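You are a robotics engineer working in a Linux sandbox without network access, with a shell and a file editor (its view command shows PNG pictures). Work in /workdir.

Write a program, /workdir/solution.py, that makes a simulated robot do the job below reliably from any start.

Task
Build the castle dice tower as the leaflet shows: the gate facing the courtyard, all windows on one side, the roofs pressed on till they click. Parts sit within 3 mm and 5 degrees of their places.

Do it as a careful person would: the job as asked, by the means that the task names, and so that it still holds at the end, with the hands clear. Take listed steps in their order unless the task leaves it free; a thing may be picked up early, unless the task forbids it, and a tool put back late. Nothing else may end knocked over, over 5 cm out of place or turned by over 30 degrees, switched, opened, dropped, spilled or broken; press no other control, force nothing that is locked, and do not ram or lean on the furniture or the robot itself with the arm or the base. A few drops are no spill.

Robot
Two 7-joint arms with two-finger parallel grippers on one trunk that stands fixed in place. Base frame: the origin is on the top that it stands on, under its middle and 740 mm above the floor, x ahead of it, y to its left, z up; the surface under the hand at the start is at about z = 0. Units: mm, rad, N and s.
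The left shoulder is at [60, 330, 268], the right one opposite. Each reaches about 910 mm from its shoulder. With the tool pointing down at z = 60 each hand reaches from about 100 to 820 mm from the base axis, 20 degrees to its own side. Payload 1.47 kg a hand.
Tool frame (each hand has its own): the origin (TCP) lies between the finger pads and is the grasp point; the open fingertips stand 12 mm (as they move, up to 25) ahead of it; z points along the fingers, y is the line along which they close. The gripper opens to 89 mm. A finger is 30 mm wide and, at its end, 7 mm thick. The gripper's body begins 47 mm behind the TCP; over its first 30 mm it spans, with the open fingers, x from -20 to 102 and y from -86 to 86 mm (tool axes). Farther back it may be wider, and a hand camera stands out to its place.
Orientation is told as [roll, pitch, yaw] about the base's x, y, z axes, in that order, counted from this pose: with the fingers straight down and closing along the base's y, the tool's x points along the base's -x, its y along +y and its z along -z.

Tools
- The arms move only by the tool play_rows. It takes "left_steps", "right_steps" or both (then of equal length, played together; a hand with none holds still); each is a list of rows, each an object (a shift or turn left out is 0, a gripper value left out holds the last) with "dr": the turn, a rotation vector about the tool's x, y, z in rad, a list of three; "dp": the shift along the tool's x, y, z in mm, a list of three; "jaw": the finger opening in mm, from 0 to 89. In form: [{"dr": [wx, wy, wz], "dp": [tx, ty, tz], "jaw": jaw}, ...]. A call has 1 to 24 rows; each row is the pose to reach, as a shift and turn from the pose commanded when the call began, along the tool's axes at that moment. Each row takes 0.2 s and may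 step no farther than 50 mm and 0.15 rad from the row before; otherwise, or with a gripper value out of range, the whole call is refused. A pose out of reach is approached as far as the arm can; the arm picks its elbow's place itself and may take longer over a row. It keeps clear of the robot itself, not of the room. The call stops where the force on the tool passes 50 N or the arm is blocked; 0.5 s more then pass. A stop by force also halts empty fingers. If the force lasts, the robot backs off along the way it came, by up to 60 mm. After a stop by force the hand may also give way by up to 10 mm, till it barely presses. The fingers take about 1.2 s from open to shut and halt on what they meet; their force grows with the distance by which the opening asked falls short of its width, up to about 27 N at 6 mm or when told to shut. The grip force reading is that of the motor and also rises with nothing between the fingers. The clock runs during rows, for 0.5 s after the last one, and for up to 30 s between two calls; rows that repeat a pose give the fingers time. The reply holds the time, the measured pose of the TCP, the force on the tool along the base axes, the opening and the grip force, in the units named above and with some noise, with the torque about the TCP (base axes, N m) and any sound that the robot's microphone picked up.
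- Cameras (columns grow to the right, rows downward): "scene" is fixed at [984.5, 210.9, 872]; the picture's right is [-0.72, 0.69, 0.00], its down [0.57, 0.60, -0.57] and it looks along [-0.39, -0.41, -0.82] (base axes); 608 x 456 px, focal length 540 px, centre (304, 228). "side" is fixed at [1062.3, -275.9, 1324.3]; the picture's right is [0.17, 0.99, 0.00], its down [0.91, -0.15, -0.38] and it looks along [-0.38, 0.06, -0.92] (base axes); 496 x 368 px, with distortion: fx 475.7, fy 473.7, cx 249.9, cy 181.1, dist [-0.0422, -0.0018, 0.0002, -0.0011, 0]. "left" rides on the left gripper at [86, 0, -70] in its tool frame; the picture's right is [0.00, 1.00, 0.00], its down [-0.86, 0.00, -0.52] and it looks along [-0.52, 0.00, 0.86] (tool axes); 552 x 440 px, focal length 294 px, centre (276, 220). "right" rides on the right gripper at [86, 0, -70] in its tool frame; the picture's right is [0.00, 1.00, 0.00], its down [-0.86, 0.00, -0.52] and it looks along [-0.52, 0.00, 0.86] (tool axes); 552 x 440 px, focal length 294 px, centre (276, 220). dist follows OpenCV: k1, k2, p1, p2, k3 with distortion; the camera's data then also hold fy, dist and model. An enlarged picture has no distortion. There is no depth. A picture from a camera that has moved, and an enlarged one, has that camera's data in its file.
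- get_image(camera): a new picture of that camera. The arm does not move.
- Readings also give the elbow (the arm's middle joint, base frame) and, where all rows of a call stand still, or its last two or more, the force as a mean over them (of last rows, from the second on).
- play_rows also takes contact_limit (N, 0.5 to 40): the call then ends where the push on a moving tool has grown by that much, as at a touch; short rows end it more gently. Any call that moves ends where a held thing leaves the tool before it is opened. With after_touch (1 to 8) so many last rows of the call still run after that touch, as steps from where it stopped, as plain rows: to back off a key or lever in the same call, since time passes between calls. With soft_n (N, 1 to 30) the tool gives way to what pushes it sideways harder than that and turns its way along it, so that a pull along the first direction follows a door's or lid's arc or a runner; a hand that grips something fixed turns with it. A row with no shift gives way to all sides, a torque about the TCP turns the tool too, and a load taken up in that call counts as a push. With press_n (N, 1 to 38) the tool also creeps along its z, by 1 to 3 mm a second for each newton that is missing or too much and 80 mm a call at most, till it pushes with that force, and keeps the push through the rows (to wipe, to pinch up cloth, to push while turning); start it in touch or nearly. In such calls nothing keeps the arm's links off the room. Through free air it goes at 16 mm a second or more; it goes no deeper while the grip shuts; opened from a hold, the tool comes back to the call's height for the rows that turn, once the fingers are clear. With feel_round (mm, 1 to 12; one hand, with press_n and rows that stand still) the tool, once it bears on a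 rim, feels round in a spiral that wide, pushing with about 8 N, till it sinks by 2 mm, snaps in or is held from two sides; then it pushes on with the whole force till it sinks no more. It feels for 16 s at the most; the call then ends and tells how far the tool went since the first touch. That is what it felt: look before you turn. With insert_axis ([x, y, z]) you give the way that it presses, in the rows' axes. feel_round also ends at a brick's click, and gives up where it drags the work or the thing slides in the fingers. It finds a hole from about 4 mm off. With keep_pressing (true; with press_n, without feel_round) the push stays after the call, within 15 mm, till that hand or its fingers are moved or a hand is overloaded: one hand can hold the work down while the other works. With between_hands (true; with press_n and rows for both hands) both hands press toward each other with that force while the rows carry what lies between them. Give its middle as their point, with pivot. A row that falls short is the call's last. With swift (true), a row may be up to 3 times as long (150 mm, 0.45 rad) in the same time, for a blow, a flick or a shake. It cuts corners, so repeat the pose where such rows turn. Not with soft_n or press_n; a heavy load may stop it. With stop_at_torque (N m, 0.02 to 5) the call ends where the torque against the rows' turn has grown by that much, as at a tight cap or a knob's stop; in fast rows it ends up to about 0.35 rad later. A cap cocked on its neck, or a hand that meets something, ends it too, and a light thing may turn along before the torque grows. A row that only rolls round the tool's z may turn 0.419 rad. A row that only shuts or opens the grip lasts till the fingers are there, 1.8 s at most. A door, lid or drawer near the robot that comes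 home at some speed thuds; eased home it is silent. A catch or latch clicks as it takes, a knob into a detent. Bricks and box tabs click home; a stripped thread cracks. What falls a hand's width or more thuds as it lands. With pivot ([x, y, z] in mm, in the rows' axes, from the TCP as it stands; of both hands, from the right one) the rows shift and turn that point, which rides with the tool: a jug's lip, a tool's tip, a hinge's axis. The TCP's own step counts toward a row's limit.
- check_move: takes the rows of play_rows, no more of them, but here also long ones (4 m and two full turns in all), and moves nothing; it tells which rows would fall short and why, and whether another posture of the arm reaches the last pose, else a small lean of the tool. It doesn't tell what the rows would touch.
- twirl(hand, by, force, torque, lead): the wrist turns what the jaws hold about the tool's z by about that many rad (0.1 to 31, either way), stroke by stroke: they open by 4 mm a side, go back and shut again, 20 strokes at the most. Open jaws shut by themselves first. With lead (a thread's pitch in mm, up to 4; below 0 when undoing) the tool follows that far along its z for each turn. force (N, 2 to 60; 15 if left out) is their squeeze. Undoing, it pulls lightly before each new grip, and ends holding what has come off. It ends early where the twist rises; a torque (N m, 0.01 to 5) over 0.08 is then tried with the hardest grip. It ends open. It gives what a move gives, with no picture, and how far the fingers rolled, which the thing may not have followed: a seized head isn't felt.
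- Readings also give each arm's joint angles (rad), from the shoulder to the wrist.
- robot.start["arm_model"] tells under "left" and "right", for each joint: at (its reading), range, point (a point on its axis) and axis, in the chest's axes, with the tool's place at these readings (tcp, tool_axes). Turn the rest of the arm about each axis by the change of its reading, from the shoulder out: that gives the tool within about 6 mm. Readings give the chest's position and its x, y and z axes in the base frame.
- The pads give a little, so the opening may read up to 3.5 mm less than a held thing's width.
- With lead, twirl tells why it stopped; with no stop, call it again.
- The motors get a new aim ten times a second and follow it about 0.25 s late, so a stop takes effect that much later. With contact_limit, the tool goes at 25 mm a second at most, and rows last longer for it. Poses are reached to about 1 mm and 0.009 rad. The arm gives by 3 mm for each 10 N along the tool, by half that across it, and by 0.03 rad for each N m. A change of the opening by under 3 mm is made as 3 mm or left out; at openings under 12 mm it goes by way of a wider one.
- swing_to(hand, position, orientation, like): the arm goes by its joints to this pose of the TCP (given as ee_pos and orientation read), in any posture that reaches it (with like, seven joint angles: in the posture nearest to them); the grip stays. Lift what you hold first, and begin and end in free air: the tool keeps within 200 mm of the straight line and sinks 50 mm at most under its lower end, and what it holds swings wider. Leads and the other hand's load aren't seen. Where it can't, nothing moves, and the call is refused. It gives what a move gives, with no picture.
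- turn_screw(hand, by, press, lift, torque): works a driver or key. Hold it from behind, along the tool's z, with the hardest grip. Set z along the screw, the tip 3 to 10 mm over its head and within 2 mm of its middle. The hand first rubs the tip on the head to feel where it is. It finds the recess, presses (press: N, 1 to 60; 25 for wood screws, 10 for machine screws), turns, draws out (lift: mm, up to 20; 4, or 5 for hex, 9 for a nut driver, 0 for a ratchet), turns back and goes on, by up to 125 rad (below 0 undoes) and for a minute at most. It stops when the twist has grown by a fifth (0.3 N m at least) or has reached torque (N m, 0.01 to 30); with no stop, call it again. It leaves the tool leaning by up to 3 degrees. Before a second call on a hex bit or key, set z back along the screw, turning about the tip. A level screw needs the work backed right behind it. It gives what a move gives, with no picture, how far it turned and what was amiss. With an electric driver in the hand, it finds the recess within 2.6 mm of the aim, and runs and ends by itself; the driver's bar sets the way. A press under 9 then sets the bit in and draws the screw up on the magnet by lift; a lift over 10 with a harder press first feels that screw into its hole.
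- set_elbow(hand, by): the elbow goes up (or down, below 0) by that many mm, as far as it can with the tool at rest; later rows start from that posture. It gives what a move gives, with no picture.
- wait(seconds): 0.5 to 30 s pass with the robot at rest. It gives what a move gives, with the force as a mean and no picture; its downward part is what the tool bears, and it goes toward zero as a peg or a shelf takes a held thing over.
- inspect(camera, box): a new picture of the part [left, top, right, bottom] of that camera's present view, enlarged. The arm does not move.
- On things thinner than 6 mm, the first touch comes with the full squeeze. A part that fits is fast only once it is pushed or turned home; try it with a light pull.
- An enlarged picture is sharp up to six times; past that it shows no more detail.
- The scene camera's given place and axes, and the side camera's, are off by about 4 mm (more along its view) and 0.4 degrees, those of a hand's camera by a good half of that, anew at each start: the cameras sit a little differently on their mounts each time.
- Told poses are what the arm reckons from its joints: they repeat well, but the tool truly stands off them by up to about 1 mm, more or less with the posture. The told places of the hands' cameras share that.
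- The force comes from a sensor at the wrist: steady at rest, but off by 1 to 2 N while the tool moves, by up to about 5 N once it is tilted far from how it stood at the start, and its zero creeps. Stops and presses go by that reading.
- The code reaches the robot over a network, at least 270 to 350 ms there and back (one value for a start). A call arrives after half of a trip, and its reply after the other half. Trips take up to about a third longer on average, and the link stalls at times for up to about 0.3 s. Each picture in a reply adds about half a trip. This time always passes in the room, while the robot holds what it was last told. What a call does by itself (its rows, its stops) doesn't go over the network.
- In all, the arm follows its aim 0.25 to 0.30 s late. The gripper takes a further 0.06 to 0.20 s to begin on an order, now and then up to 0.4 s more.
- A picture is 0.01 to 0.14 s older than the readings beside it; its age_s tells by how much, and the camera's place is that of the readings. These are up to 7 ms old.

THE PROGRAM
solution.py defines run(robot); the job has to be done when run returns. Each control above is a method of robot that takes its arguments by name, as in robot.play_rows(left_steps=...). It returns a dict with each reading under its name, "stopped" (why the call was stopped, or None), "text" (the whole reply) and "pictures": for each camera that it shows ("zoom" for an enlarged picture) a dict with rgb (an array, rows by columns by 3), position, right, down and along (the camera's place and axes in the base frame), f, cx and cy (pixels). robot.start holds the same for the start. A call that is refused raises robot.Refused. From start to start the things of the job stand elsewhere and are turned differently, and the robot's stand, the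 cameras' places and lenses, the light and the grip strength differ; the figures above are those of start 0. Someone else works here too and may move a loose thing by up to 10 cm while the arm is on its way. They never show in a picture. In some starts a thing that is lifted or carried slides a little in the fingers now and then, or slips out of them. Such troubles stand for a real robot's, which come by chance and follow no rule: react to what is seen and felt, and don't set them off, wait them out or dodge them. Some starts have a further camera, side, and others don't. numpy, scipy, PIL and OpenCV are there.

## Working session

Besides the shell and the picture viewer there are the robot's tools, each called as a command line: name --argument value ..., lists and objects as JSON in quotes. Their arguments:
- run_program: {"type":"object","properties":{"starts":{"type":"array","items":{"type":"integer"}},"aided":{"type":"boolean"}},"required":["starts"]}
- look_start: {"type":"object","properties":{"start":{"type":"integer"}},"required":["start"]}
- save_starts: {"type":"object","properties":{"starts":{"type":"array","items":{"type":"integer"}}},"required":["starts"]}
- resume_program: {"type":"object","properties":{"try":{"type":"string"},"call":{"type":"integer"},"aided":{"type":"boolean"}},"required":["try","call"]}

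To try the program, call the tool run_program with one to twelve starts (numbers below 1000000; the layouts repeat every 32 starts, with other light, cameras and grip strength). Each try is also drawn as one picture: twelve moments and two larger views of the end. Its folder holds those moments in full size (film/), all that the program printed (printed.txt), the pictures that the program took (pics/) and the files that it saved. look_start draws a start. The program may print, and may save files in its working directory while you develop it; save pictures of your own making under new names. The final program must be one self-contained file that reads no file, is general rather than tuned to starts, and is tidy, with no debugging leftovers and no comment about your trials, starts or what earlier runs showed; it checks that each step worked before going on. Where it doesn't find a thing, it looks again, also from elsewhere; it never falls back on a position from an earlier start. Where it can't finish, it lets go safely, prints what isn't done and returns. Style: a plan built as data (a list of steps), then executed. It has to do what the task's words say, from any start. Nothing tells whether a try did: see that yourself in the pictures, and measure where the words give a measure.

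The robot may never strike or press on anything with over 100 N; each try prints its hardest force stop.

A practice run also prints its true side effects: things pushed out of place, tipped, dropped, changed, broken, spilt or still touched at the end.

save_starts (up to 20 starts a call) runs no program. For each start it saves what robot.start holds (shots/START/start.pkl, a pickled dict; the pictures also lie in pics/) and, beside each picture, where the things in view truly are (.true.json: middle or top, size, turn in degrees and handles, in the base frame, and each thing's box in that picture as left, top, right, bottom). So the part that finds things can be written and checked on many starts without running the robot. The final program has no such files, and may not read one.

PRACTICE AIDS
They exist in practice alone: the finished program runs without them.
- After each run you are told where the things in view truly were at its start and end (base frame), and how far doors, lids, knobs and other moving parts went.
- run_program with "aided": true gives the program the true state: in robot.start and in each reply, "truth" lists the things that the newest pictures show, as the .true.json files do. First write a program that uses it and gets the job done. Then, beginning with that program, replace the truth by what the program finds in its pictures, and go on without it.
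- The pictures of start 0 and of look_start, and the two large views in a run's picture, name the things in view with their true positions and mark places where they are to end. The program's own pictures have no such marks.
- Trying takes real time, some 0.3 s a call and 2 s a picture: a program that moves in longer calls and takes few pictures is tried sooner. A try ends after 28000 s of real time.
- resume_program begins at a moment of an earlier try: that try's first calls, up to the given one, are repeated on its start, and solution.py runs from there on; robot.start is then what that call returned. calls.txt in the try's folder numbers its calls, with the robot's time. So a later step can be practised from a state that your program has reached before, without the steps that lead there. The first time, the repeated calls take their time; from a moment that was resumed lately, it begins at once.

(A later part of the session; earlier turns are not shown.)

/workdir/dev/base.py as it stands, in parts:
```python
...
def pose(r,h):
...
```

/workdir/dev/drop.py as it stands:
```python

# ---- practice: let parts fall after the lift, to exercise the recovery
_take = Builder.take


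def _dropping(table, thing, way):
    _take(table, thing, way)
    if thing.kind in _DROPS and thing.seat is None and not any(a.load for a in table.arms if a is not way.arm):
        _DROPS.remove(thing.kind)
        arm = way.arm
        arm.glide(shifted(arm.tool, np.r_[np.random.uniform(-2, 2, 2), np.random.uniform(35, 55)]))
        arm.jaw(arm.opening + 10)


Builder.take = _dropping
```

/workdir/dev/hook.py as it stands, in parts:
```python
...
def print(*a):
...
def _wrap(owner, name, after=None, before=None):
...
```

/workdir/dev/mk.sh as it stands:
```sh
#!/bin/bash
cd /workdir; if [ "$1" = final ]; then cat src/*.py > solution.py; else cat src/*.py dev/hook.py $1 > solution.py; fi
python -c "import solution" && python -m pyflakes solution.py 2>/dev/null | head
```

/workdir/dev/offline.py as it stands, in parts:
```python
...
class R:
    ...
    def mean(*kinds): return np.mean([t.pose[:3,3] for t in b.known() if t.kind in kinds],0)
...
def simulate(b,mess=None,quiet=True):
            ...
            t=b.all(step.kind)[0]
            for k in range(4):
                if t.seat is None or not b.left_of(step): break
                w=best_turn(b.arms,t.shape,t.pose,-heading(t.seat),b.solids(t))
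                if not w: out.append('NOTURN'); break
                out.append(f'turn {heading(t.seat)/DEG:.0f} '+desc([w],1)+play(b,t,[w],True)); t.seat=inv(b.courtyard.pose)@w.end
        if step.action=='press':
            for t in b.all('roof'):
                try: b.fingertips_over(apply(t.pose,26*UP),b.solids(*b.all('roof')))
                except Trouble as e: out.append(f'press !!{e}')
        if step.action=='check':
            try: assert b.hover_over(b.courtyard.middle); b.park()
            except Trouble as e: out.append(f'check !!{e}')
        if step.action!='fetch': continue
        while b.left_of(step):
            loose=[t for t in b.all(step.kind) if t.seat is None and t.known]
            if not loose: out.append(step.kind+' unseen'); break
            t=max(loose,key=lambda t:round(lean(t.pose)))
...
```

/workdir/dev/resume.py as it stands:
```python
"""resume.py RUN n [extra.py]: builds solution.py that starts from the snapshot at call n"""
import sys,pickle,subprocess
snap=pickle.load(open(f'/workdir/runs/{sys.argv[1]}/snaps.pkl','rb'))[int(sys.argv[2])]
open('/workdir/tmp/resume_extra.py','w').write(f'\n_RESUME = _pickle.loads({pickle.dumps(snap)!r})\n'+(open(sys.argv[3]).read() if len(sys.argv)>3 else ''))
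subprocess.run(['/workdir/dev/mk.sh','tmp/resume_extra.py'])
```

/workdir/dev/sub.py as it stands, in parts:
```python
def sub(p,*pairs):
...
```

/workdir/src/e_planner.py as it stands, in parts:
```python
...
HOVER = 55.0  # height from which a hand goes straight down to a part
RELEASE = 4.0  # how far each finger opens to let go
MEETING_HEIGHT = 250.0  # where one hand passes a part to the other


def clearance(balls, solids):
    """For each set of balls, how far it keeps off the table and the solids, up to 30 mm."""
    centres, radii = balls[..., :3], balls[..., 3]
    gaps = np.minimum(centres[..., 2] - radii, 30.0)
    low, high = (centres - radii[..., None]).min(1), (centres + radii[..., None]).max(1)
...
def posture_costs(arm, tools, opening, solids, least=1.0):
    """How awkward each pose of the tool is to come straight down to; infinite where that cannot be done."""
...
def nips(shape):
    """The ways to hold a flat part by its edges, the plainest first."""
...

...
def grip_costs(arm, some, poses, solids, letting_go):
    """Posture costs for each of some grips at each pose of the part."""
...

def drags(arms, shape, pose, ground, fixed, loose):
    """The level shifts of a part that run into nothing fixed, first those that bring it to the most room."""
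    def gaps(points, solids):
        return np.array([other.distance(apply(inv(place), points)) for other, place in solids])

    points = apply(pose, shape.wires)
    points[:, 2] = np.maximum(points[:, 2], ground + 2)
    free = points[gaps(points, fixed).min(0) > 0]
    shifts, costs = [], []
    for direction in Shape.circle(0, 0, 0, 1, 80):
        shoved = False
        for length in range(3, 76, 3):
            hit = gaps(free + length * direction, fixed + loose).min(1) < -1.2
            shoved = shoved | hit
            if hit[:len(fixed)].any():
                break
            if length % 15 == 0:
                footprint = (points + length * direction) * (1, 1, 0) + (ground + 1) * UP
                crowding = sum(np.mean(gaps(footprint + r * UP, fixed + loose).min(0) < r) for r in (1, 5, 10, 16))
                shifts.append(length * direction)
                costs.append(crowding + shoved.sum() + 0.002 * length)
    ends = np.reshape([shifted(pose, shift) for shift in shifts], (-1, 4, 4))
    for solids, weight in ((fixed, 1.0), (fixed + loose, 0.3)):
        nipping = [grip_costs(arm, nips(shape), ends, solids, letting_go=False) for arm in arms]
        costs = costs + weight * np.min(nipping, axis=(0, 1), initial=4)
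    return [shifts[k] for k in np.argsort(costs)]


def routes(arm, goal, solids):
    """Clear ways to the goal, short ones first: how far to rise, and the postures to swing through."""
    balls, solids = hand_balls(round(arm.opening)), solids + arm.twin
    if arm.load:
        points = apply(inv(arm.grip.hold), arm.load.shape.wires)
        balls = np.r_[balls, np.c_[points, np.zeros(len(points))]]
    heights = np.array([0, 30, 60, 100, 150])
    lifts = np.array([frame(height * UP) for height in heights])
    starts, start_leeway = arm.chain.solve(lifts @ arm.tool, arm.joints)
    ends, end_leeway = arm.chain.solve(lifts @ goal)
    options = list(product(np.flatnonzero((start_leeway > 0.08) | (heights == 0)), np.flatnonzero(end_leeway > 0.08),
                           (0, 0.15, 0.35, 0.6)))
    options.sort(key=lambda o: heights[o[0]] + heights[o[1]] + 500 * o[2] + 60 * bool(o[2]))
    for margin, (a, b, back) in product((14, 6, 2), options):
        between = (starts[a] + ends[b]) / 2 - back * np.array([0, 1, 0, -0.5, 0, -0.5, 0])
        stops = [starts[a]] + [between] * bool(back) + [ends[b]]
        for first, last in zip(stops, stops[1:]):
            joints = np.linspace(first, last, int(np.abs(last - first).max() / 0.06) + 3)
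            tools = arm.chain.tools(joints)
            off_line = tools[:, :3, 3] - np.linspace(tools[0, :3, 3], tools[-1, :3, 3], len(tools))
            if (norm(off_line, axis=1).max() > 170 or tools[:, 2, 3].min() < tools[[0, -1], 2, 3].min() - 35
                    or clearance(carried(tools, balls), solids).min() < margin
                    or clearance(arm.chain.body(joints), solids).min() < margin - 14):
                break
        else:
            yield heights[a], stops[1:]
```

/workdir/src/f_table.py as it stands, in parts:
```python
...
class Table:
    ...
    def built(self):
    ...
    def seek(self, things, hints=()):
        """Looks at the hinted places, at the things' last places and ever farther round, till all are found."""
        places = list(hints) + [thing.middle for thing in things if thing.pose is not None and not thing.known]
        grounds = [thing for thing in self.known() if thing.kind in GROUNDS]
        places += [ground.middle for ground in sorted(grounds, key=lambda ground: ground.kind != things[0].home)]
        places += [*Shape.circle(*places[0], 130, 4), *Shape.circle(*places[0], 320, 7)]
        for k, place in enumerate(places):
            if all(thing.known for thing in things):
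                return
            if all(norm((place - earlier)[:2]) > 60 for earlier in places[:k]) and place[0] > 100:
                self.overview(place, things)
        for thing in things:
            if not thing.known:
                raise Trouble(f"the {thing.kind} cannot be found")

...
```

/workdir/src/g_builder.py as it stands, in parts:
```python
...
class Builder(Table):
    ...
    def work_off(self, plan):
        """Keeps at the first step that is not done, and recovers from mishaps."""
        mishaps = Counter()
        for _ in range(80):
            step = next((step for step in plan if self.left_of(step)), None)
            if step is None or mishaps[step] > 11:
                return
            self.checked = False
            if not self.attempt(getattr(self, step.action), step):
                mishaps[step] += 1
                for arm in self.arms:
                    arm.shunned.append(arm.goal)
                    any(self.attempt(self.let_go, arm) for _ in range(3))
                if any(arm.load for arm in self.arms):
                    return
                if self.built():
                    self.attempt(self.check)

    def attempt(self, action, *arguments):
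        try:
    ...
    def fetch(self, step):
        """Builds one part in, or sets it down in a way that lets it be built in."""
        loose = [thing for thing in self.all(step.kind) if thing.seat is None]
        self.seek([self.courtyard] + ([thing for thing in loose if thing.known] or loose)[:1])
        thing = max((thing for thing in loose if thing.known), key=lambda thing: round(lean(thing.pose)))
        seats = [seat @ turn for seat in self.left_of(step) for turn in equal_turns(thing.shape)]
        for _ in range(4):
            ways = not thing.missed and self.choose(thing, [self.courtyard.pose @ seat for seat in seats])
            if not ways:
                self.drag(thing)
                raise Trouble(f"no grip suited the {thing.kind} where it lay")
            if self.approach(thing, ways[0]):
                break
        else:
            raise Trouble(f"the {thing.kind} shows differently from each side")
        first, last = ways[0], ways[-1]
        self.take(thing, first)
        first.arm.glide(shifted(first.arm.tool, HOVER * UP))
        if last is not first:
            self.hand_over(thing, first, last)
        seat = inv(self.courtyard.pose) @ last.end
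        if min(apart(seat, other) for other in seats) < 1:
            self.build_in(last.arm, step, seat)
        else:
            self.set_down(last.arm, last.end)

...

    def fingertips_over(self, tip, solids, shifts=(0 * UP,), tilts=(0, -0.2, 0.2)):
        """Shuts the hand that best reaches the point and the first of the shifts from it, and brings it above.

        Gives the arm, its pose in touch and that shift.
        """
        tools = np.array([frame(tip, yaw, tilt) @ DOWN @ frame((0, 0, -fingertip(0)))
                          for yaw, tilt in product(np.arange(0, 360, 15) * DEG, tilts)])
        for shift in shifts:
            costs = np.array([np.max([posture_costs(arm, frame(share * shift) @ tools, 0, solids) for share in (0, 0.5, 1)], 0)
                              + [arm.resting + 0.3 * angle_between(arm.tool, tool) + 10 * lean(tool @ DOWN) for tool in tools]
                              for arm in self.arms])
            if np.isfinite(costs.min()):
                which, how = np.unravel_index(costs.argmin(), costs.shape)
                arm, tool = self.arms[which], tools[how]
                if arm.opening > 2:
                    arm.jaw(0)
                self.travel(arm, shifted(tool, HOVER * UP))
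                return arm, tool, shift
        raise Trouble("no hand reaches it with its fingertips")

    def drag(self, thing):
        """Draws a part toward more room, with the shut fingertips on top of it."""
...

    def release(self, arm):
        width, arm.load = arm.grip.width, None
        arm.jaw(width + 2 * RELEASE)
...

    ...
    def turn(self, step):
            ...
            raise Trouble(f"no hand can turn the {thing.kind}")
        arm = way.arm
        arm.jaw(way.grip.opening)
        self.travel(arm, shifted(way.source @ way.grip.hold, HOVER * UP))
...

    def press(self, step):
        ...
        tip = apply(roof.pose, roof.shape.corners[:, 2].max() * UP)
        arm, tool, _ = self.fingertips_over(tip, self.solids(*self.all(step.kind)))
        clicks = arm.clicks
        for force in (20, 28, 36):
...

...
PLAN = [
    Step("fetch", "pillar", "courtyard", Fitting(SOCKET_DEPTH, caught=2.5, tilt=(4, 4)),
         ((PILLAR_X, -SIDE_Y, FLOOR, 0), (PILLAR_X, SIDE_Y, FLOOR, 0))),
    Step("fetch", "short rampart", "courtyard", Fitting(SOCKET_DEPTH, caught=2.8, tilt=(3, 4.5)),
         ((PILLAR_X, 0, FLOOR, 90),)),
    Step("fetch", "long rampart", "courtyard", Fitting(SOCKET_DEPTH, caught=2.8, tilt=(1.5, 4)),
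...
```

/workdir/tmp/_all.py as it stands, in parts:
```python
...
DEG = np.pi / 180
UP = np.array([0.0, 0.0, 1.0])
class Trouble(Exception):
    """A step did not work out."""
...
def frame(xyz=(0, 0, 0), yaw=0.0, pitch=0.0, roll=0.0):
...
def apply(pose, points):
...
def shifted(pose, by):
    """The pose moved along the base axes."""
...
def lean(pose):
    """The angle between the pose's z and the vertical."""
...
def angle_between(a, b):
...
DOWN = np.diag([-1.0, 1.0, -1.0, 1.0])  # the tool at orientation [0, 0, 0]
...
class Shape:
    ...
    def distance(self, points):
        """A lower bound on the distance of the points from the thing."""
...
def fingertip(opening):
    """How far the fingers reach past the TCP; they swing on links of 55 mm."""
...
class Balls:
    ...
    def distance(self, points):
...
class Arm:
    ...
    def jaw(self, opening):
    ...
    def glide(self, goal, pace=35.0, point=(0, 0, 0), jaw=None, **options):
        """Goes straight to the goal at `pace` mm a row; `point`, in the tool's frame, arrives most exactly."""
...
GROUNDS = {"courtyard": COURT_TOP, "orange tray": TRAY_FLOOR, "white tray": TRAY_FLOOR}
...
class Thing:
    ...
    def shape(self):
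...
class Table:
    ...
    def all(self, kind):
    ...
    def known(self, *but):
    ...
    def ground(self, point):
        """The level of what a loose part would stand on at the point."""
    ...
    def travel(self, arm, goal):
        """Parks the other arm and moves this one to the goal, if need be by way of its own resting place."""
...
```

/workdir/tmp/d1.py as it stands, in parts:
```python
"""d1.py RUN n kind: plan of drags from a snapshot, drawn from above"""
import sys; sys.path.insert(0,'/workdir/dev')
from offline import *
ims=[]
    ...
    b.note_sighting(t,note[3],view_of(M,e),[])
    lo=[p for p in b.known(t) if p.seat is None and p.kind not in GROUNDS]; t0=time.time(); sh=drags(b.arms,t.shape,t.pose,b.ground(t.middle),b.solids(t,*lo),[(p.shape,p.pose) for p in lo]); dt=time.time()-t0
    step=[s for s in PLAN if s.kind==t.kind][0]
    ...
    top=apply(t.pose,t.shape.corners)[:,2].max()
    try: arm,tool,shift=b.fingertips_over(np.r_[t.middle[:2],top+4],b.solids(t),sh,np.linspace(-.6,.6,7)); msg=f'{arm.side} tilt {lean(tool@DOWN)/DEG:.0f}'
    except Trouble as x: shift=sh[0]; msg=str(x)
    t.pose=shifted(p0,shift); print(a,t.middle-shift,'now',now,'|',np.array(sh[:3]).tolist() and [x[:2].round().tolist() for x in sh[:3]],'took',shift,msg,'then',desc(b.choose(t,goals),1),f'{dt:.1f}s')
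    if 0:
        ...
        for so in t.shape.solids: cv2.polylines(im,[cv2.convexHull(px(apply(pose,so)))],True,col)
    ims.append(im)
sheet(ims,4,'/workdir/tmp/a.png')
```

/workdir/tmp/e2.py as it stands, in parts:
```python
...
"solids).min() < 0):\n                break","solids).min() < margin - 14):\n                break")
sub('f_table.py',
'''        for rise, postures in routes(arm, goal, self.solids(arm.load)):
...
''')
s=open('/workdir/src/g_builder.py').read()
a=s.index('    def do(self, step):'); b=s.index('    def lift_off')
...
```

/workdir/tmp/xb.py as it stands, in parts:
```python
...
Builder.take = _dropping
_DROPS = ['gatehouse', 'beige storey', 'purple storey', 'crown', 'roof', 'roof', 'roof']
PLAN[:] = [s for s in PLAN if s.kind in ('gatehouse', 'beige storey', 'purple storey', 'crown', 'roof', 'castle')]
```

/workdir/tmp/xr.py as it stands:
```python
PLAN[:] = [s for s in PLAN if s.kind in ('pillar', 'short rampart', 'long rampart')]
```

```bash
cd /workdir && grep -hE "drag|DRAG|seen long" runs/026_start3/dev.txt | grep -v swing | cut -c1-200 | head -30; sed -n 1,400p runs/026_start3/calls.txt | sed -n 248,256p | cut -c1-600
```

```text
      seen long rampart [573.93  51.84   6.65] h-91.6 l89.8
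== DRAG [ 9.39 59.26  0.  ] tilt 0 w0 from (1s)
    #252 t566 l play_ drag<fetch n4  p[556.6  52.3  42.4] F[-0.5  0.5  0.1] o0.0  
    #253 t570 l play_ drag<fetch n24 {'contact_limit': 3} p[556.7  52.3  32.8] F[-0.4  0.7  0.5] o0.0  stopped in row 12 (left hand): the force on the tool changed by as much as was asked; the 
    #254 t575 l play_ drag<fetch n22 {'press_n': 3, 'soft_n': 6} p[566.2 112.3  30.8] F[-0.5  0.2  0.1] o0.0  
    #255 t577 l play_ drag<fetch n4  p[566.  111.6  87.1] F[-0.3  0.5 -0.2] o0.0  
      seen long rampart [573.88  52.07   6.5 ] h-91.5 l90.1
== DRAG [11.73 74.08  0.  ] tilt 0 w0 from (1s)
    #267 t612 l play_ drag<fetch n4  p[557.2  51.8  41.6] F[-0.2  0.5 -0.1] o0.0  
    #268 t615 l play_ drag<fetch n24 {'contact_limit': 3} p[557.1  51.8  32.7] F[-0.6  0.8  0.6] o0.0  stopped in row 12 (left hand): the force on the tool changed by as much as was asked; the 
    #269 t620 l play_ drag<fetch n22 {'press_n': 3, 'soft_n': 6} p[568.8 126.5  30. ] F[-0.4  0.4  0. ] o0.0  
    #270 t622 l play_ drag<fetch n4  p[568.8 126.4  85. ] F[-0.4  0.6  0. ] o0.0  
      seen long rampart [573.88  52.15   6.49] h-91.6 l90.1
== DRAG [11.73 74.08  0.  ] tilt 0 w0 from (1s)
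    #282 t655 l play_ drag<fetch n4  p[556.5  52.4  41. ] F[-0.4  0.7 -0.1] o0.0  
    #283 t657 l play_ drag<fetch n24 {'contact_limit': 3} p[556.4  53.2  32.7] F[-0.1  0.6  0.4] o0.0  stopped in row 10 (left hand): the force on the tool changed by as much as was asked; the 
    #284 t663 l play_ drag<fetch n22 {'press_n': 3, 'soft_n': 6} p[568.9 127.2  27.8] F[-0.5  0.5  0. ] o0.0  
    #285 t664 l play_ drag<fetch n4  p[568.5 126.4  82.9] F[-0.6  0.5 -0.1] o0.0  
      seen long rampart [575.12  51.3    6.42] h-91.5 l85.6
== DRAG [ 9.39 59.26  0.  ] tilt 0 w0 from (1s)
    #298 t705 l play_ drag<fetch n4  p[557.7  52.3  44.4] F[-0.8  0.6  0. ] o0.0  
    #299 t708 l play_ drag<fetch n24 {'contact_limit': 3} p[558.8  51.4  32.8] F[-0.9  0.5  0.6] o0.0  stopped in row 13 (left hand): the force on the tool changed by as much as was asked; the 
    #300 t714 l play_ drag<fetch n22 {'press_n': 3, 'soft_n': 6} p[567.8 110.   32.7] F[-1.4 -1.   2.7] o0.0  
    #301 t715 l play_ drag<fetch n4  p[567.5 110.6  86.6] F[-0.5  0.6 -0.2] o0.0  
      seen long rampart [574.09  51.98   6.67] h-91.5 l90.1
== DRAG [ 9.39 59.26  0.  ] tilt 0 w0 from (1s)
    #314 t756 l play_ drag<fetch n4  p[557.2  52.5  41.9] F[-0.8  0.3  0.2] o0.0  
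    #315 t759 l play_ drag<fetch n24 {'contact_limit': 3} p[557.3  52.5  32.9] F[-0.7  0.5  0.7] o0.0  stopped in row 11 (left hand): the force on the tool changed by as much as was asked; the 
    #316 t764 l play_ drag<fetch n22 {'press_n': 3, 'soft_n': 6} p[566.5 111.   32.8] F[-1.4 -1.4  3.1] o0.0  
    #317 t766 l play_ drag<fetch n4  p[566.1 111.8  87.3] F[-1.   0.6 -0.1] o0.0  
248 546.0 s inspect
249 548.2 s inspect
250 563.1 s play_rows
251 564.9 s swing_to
252 566.5 s play_rows
253 569.7 s play_rows
254 574.9 s play_rows
255 576.6 s play_rows
256 579.6 s swing_to
```

```bash
cd /workdir && cat > tmp/e.py <<'E'
import sys; sys.path.insert(0,'/workdir/dev')
from sub import sub
s=open('/workdir/src/e_planner.py').read()
a=s.index('def drags'); b=s.index('def routes')
s=s[:a]+'''def best_touch(arms, tips, solids, shift=0 * UP):
    """The arm and pose with which shut fingers best come down to one of these frames and shift from there; or None."""
    tools = np.array(tips) @ DOWN @ frame((0, 0, -fingertip(0)))
    costs = np.array([np.max([posture_costs(arm, frame(by) @ tools, 0, solids) for by in np.linspace(0, shift, 5)], 0)
                      + [arm.resting + 0.3 * angle_between(arm.tool, tool) + 10 * lean(tool @ DOWN) for tool in tools]
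                      for arm in arms])
    which, how = np.unravel_index(costs.argmin(), costs.shape)
    return (arms[which], tools[how]) if np.isfinite(costs.min()) else None


def pushes(arms, shape, pose, ground, fixed, loose):
    """The ways to push a part by one of its sides, as frames for the fingertips and a shift; the roomiest end first."""
    def gaps(points, solids):
        return np.array([other.distance(apply(inv(place), points)) for other, place in solids])

    points = apply(pose, shape.wires)
    points[:, 2] = np.maximum(points[:, 2], ground + 2)
    free = points[gaps(points, fixed).min(0) > 0]
    axis = max(pose[:3, :3].T, key=lambda axis: -abs(axis[2]))
    ways, costs = [], []
    for side, veer in product(np.arange(4) * np.pi / 2, np.arange(-16, 17, 4) * DEG):
        ahead = frame((*apply(pose, shape.middle)[:2], ground), np.arctan2(axis[1], axis[0]) + side)
        x, _, z = apply(inv(ahead), points).T
        tips = [ahead @ frame((x.min() - 3 - half, x.min() * np.tan(veer), height + 16 * abs(tilt)), yaw * DEG, tilt)
                for height in (1.7, 8) if height < z[x < x.min() + 6].max() - 2
                for (half, yaw), tilt in product(((16, 0), (16, 180), (7, 90), (7, 270)), (0, -0.5, 0.5))]
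        shoved = False
        for length in range(3, 76, 3) if tips else ():
            shift = length * (ahead @ frame(yaw=veer))[:3, 0]
            hit = gaps(free + shift, fixed + loose).min(1) < -1.2
            shoved = shoved | hit
            if hit[:len(fixed)].any():
                break
            if length % 15 == 0:
                footprint = (points + shift) * (1, 1, 0) + (ground + 1) * UP
                crowding = sum(np.mean(gaps(footprint + r * UP, fixed + loose).min(0) < r) for r in (1, 5, 10, 16))
                ways.append((tips, shift))
                costs.append(crowding + shoved.sum() + abs(veer) + 0.002 * length)
    ends = np.reshape([shifted(pose, shift) for _, shift in ways], (-1, 4, 4))
    for solids, weight in ((fixed, 1.0), (fixed + loose, 0.3)):
        nipping = [grip_costs(arm, nips(shape), ends, solids, letting_go=False) for arm in arms]
        costs = costs + weight * np.min(nipping, axis=(0, 1), initial=4)
    return [ways[k] for k in np.argsort(costs)]


'''+s[b:]
open('/workdir/src/e_planner.py','w').write(s)
s=open('/workdir/src/g_builder.py').read()
a=s.index('    def fingertips_over'); b=s.index('    def release')
s=s[:a]+'''    def shut_over(self, arm, tool):
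        """Shuts the hand and brings it above the pose."""
        if arm.opening > 2:
            arm.jaw(0)
        self.travel(arm, shifted(tool, HOVER * UP))

    def push(self, thing):
        """Pushes a part toward more room, with the shut fingertips."""
        loose = [part for part in self.known(thing) if part.seat is None and part.kind not in GROUNDS]
        thing.known = thing.missed = False
        for tips, shift in pushes(self.arms, thing.shape, thing.pose, self.ground(thing.middle), self.solids(*loose),
                                  [(part.shape, part.pose) for part in loose]):
            touch = best_touch(self.arms, tips, self.solids(), shift)
            if touch:
                arm, tool = touch
                self.shut_over(arm, tool)
                arm.glide(shifted(tool, (HOVER - 15) * UP))
                if not arm.glide(tool, pace=4, contact_limit=3)["stopped"]:
                    arm.glide(shifted(tool, shift * (1 + 3 / norm(shift))), pace=4, contact_limit=2)
                    arm.glide(shifted(arm.tool, -2 * shift / norm(shift)))
                arm.glide(shifted(arm.tool, HOVER * UP))
                return

'''+s[b:]
open('/workdir/src/g_builder.py','w').write(s)
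sub('g_builder.py','self.drag(thing)','self.push(thing)','''        arm, tool, _ = self.fingertips_over(tip, self.solids(*self.all(step.kind)))
''','''        tips = [frame(tip, yaw, tilt) for yaw, tilt in product(np.arange(0, 360, 15) * DEG, (0, -0.2, 0.2))]
        touch = best_touch(self.arms, tips, self.solids(*self.all(step.kind)))
        if not touch:
            raise Trouble("no hand reaches the roof")
        arm, tool = touch
        self.shut_over(arm, tool)
''')
s=open('/workdir/dev/hook.py').read()
import re
s=re.sub(r"_wrap\(Builder, 'fingertips_over'.*\n","_wrap(globals(), 'best_touch', lambda r, b, dt, arms, tips, solids, shift=0: r and np.any(shift) and print(f'== PUSH {shift} from {r[1][:3, 3]} tilt {lean(r[1] @ DOWN) / DEG:.0f}'))\n",s)
open('/workdir/dev/hook.py','w').write(s)
s=open('/workdir/dev/offline.py').read()
s=s.replace("""                try: b.fingertips_over(apply(t.pose,26*UP),b.solids(*b.all('roof')))
                except Trouble as e: out.append(f'press !!{e}')""","""                if not best_touch(b.arms,[frame(apply(t.pose,26*UP),y,p) for y,p in product(np.arange(0,360,15)*DEG,(0,-.2,.2))],b.solids(*b.all('roof'))): out.append('press !!')""")
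open('/workdir/dev/offline.py','w').write(s)
s=open('/workdir/tmp/d1.py').read()
s=s.replace('sh=drags(','sh=pushes(')
a=s.index('    try: arm,tool'); b=s.index("    t.pose=shifted")
s=s[:a]+"""    tool=None; msg='no touch'; shift=UP*0
    for k,(tips,sf) in enumerate(sh):
        r=best_touch(b.arms,tips,b.solids(t),sf)
        if r: tool=r[1]; shift=sf; msg=f'#{k} {r[0].side} z{tool[2,3]-24.2:.0f} tilt {lean(tool@DOWN)/DEG:.0f} {time.time()-t0:.0f}s'; break
    sh=[x[1] for x in sh]
"""+s[b:]
s=s.replace("    ims.append","    if tool is not None: cv2.polylines(im,[px(apply(tool,[(16,7,24),(16,-7,24),(-16,-7,24),(-16,7,24)]))],True,(255,0,0))\n    ims.append")
open('/workdir/tmp/d1.py','w').write(s)
E
python tmp/e.py; OMP_NUM_THREADS=1 python tmp/d1.py 025_start2:43:short 025_start2:44:short 025_start3:45:long 025_start36:40:short 025_start36:46:short 025_start36:21:pillar 025_start36:92:long 025_start51:51:yellow 2>&1 | tail -20 | cut -c1-330
```

```text
025_start2:43:short [658.3  189.94  14.01] now l c1.0 t17>90+r c0.3 t0>0 | [[-16.0, -42.0], [-13.0, -43.0], [-16.0, -25.0]] took [-16.26 -41.96   0.  ] #0 left z12 tilt 0 1s then l c0.9 t17>90+r c0.3 t0>0 1.0s
025_start2:44:short [657.11 188.74  12.08] now l c2.7 t12>0 | [[-9.0, -12.0], [-8.0, -13.0], [-13.0, 8.0]] took [ -9.1  -11.93   0.  ] #0 left z12 tilt 0 1s then l c0.7 t12>90+r c0.3 t0>0 0.6s
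025_start3:45:long [554.81  51.65   6.66] now NONE | [[11.0, 59.0], [14.0, 74.0], [7.0, 60.0]] took [10.89 59.    0.  ] #0 left z11 tilt 29 4s then l c1.7 t0>90+r c0.3 t0>0 4.1s
025_start36:40:short [640.99 139.04  12.32] now NONE | [[15.0, -3.0], [15.0, -1.0], [15.0, 0.0]] took [ 4.09 14.43  0.  ] #12 left z11 tilt 29 3s then l c1.3 t19>90+r c0.3 t0>0 1.8s
025_start36:46:short [668.96 135.79  11.93] now l c2.7 t13>0 | [[-15.0, -0.0], [-15.0, 1.0], [-15.0, 2.0]] took [  0.31 -15.     0.  ] #9 left z12 tilt 0 3s then l c2.9 t13>0 1.9s
Traceback (most recent call last):
  File "/workdir/tmp/d1.py", line 13, in <module>
    note=[f for f in e['fits'] if f[0]=='note' and kind in f[1]][-1]
         ~~~~~~~~~~~~~~~~~~~~~~~~~~~~~~~~~~~~~~~~~~~~~~~~~~~~~~~^^^^
IndexError: list index out of range
```

View /workdir/tmp/a.png

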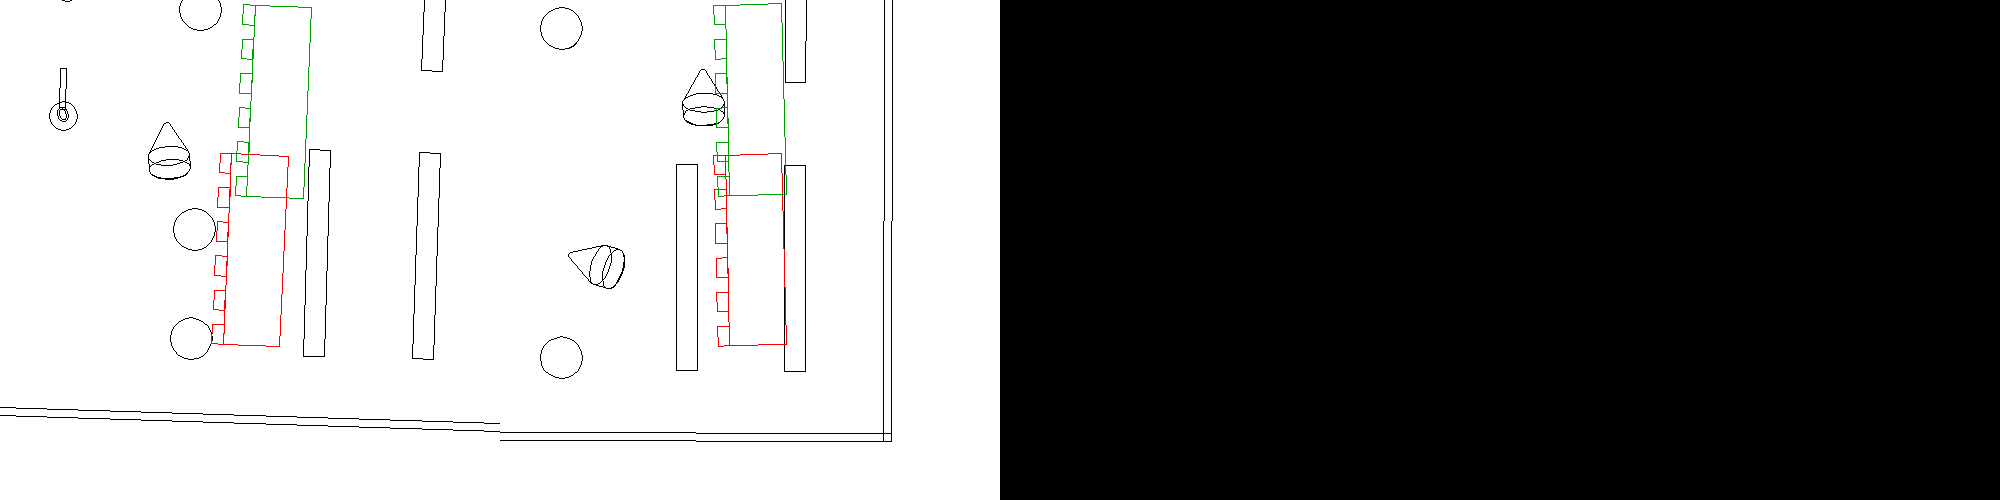

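```bash
cd /workdir && cat > tmp/e.py <<'E'
import sys; sys.path.insert(0,'/workdir/dev')
from sub import sub
sub('e_planner.py','''        tips = [ahead @ frame((x.min() - 3 - half, x.min() * np.tan(veer), height + 16 * abs(tilt)), yaw * DEG, tilt)
                for height in (1.7, 8) if height < z[x < x.min() + 6].max() - 2
                for (half, yaw), tilt in product(((16, 0), (16, 180), (7, 90), (7, 270)), (0, -0.5, 0.5))]
        shoved = False
        for length in range(3, 76, 3) if tips else ():
''','''        spots = [ahead @ frame((x.min() - 10, x.min() * np.tan(veer), height)) for height in (1.7, 8)
                 if height < z[x < x.min() + 6].max() - 2]
        shoved = False
        for length in range(3, 76, 3) if spots else ():
''','''                ways.append((tips, shift))
''','''                ways.append((spots, shift))
''','''    return [ways[k] for k in np.argsort(costs)]
''','''    ranked = sorted(product(zip(costs, ways), PUSHERS), key=lambda pair: pair[0][0] + pair[1][0])
    return [([spot @ tip for spot, tip in product(spots, tips)], shift) for (_, (spots, shift)), (_, tips) in ranked]
''','''MEETING_HEIGHT = 250.0  # where one hand passes a part to the other
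''','''MEETING_HEIGHT = 250.0  # where one hand passes a part to the other
PUSHERS = [  # costs and frames of shut fingertips that push along x: with their flat, their edge or one corner
    (0.0, [frame((0, y, 0), yaw * DEG) for y, yaw in product((0, -5, 5), (90, 270))]),
    (0.4, [frame((-9, 0, 0), yaw * DEG) for yaw in (0, 180)]),
    (1.5, [frame(yaw=yaw * DEG, pitch=0.5 * side) @ frame((-16 * side, 0, 0)) for side, yaw in product((-1, 1), (90, 270))]),
]
''')
E
python tmp/e.py; OMP_NUM_THREADS=1 python tmp/d1.py 025_start2:43:short 025_start2:44:short 025_start3:45:long 025_start36:40:short 025_start36:46:short 025_start36:23:pillar 025_start36:92:long 025_start51:51:yellow 2>&1 | tail -20 | cut -c1-330
```

```text
025_start2:43:short [658.3  189.94  14.01] now l c1.0 t17>90+r c0.3 t0>0 | [[-16.0, -42.0], [-13.0, -43.0], [-16.0, -25.0]] took [-16.26 -41.96   0.  ] #0 left z12 tilt 0 1s then l c0.9 t17>90+r c0.3 t0>0 1.0s
025_start2:44:short [657.11 188.74  12.08] now l c2.7 t12>0 | [[-9.0, -12.0], [-8.0, -13.0], [-13.0, 8.0]] took [ -9.1  -11.93   0.  ] #0 left z12 tilt 0 1s then l c0.7 t12>90+r c0.3 t0>0 0.6s
025_start3:45:long [554.81  51.65   6.66] now NONE | [[11.0, 59.0], [14.0, 74.0], [7.0, 60.0]] took [ 6.75 59.62  0.  ] #2 left z6 tilt 0 4s then l c2.8 t0>0 4.0s
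025_start36:40:short [640.99 139.04  12.32] now NONE | [[15.0, -3.0], [15.0, -1.0], [15.0, 0.0]] took [  1.09 -14.96   0.  ] #30 left z12 tilt 0 3s then NONE 1.8s
025_start36:46:short [668.96 135.79  11.93] now l c2.7 t13>0 | [[-15.0, -0.0], [-15.0, 1.0], [-15.0, 2.0]] took [  0.31 -15.     0.  ] #18 left z12 tilt 0 3s then l c2.9 t13>0 2.0s
025_start36:23:pillar [498.26  18.16  11.81] now l c4.2 t21>67 | [[-15.0, 1.0], [-30.0, 3.0], [-45.0, 4.0]] took [ 0.22 15.    0.  ] #19 left z12 tilt 0 3s then l c4.2 t21>67 1.4s
025_start36:92:long [626.43  59.16   6.44] now NONE | [[-2.0, 75.0], [-7.0, 75.0], [-2.0, 75.0]] took [-1.7  74.98  0.  ] #0 left z6 tilt 0 1s then NONE 1.0s
025_start51:51:yellow [ 80.57 184.77   7.25] now NONE | [[-0.0, -15.0], [-1.0, -15.0], [1.0, -15.0]] took [0. 0. 0.] no touch then NONE 0.8s
```

View /workdir/tmp/a.png

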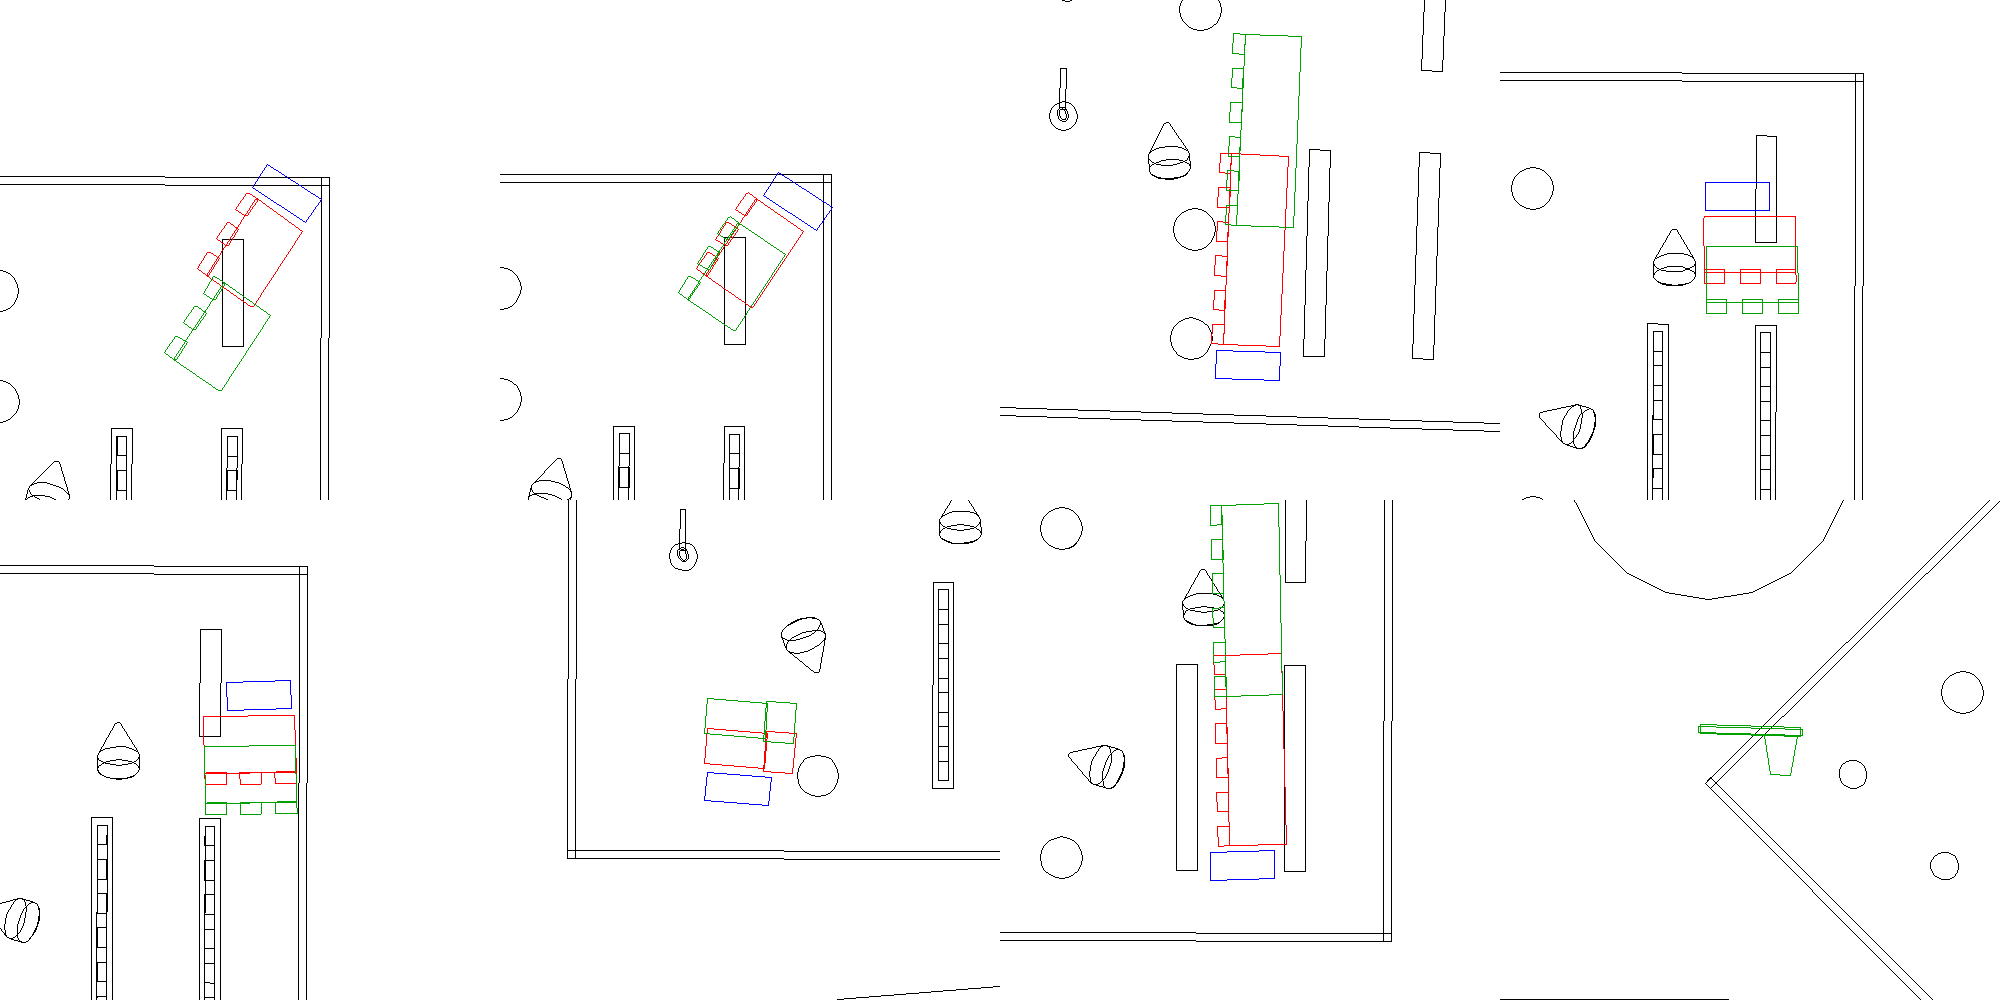

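```bash
cd /workdir && python dev/resume.py 025_start3 243 tmp/xr.py
```

```text
(no output)
```

resume_program --try "025_start3" --call 243

```text
start 3: the program ran to its end; ended at 684 s after 71 calls; force stops 0; side effects: none; picture: runs/027_start3/film.png
truly, at the start (base frame, mm): castle courtyard middle [520.0, -181.0, 7.0], turned -140.0 degrees; grey gatehouse middle [488.0, -425.0, 34.0], turned 88.0 degrees; beige storey middle [605.0, -549.0, 28.0], turned 88.0 degrees; purple storey middle [608.0, -429.0, 28.0], turned 88.0 degrees; battlement crown middle [485.0, -545.0, 24.0], turned 88.0 degrees; long rampart middle [644.0, 48.0, 21.0], turned 88.0 degrees; long rampart middle [589.0, 50.0, 21.0], turned 88.0 degrees; short rampart middle [647.0, 168.0, 21.0], turned 178.0 degrees; corner pillar middle [458.0, 3.0, 26.0], turned 88.0 degrees; red pennant middle [461.0, 129.0, 30.0], turned 88.0 degrees; corner pillar middle [459.0, 58.0, 26.0], turned 88.0 degrees; yellow pennant middle [463.0, 194.0, 30.0], turned 88.0 degrees; blue turret roof middle [526.0, 6.0, 17.0], turned 88.0 degrees; blue turret roof middle [527.0, 61.0, 17.0], turned 88.0 degrees; blue turret roof middle [514.0, 103.0, 11.0], turned 93.0 degrees; blue turret roof middle [531.0, 171.0, 17.0], turned 88.0 degrees
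truly, at the end (base frame, mm): castle courtyard middle [520.0, -181.0, 7.0], turned -140.0 degrees; grey gatehouse middle [488.0, -425.0, 34.0], turned 88.0 degrees; beige storey middle [605.0, -549.0, 28.0], turned 88.0 degrees; purple storey middle [608.0, -429.0, 28.0], turned 88.0 degrees; battlement crown middle [485.0, -545.0, 24.0], turned 88.0 degrees; long rampart middle [529.0, -221.0, 25.0], turned 40.0 degrees; long rampart middle [482.0, -166.0, 25.0], turned -140.0 degrees; short rampart middle [458.0, -233.0, 25.0], turned -140.0 degrees; corner pillar middle [481.0, -261.0, 30.0], turned 40.0 degrees; red pennant middle [463.0, 130.0, 29.0], turned 89.0 degrees; corner pillar middle [434.0, -206.0, 30.0], turned -50.0 degrees; yellow pennant middle [464.0, 195.0, 29.0], turned 89.0 degrees; blue turret roof middle [528.0, 8.0, 17.0], turned 89.0 degrees; blue turret roof middle [529.0, 63.0, 17.0], turned 89.0 degrees; blue turret roof middle [514.0, 104.0, 11.0], turned 118.0 degrees; blue turret roof middle [532.0, 173.0, 17.0], turned 89.0 degrees
fetch: no grip suited the long rampart where it lay
The castle is built.
peak MB 193 cpu 14
```

```bash
cd /workdir && cat > tmp/e.py <<'E'
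import sys; sys.path.insert(0,'/workdir/dev')
from sub import sub
sub('g_builder.py','''                if self.built():
                    self.attempt(self.check)
''','''                if self.built():
                    self.attempt(self.check)
                self.attempt(self.seek, [thing for thing in self.things if thing.pose is not None and not thing.known])
''')
sub('f_table.py','''        places = list(hints) + [thing.middle''','''        if all(thing.known for thing in things):
            return
        places = list(hints) + [thing.middle''')
s=open('/workdir/dev/drop.py').read()
s=s.replace("thing.seat is None and not any","thing.seat is None and not hasattr(thing, 'dropped') and not any").replace("        arm = way.arm\n","        arm, thing.dropped = way.arm, True\n").replace("uniform(35, 55)","uniform(20, 55)")
open('/workdir/dev/drop.py','w').write(s)
open('/workdir/tmp/xa.py','w').write(s+"""_DROPS = ['short rampart', 'long rampart', 'long rampart']
PLAN[:] = [s for s in PLAN if s.kind in ('pillar', 'short rampart', 'long rampart')]
""")
open('/workdir/tmp/xb.py','w').write(s+"""_DROPS = ['gatehouse', 'beige storey', 'purple storey', 'crown', 'roof', 'roof', 'roof']
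PLAN[:] = [s for s in PLAN if s.kind in ('gatehouse', 'beige storey', 'purple storey', 'crown', 'roof', 'castle')]
""")
E
python tmp/e.py; sed -n '/def seek/,/cannot be found/p' src/f_table.py; dev/mk.sh tmp/xa.py
```

```text
    def seek(self, things, hints=()):
        """Looks at the hinted places, at the things' last places and ever farther round, till all are found."""
        if all(thing.known for thing in things):
            return
        places = list(hints) + [thing.middle for thing in things if thing.pose is not None and not thing.known]
        grounds = [thing for thing in self.known() if thing.kind in GROUNDS]
        places += [ground.middle for ground in sorted(grounds, key=lambda ground: ground.kind != things[0].home)]
        places += [*Shape.circle(*places[0], 130, 4), *Shape.circle(*places[0], 320, 7)]
        for k, place in enumerate(places):
            if all(thing.known for thing in things):
                return
            if all(norm((place - earlier)[:2]) > 60 for earlier in places[:k]) and place[0] > 100:
                self.overview(place, things)
        for thing in things:
            if not thing.known:
                raise Trouble(f"the {thing.kind} cannot be found")
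```

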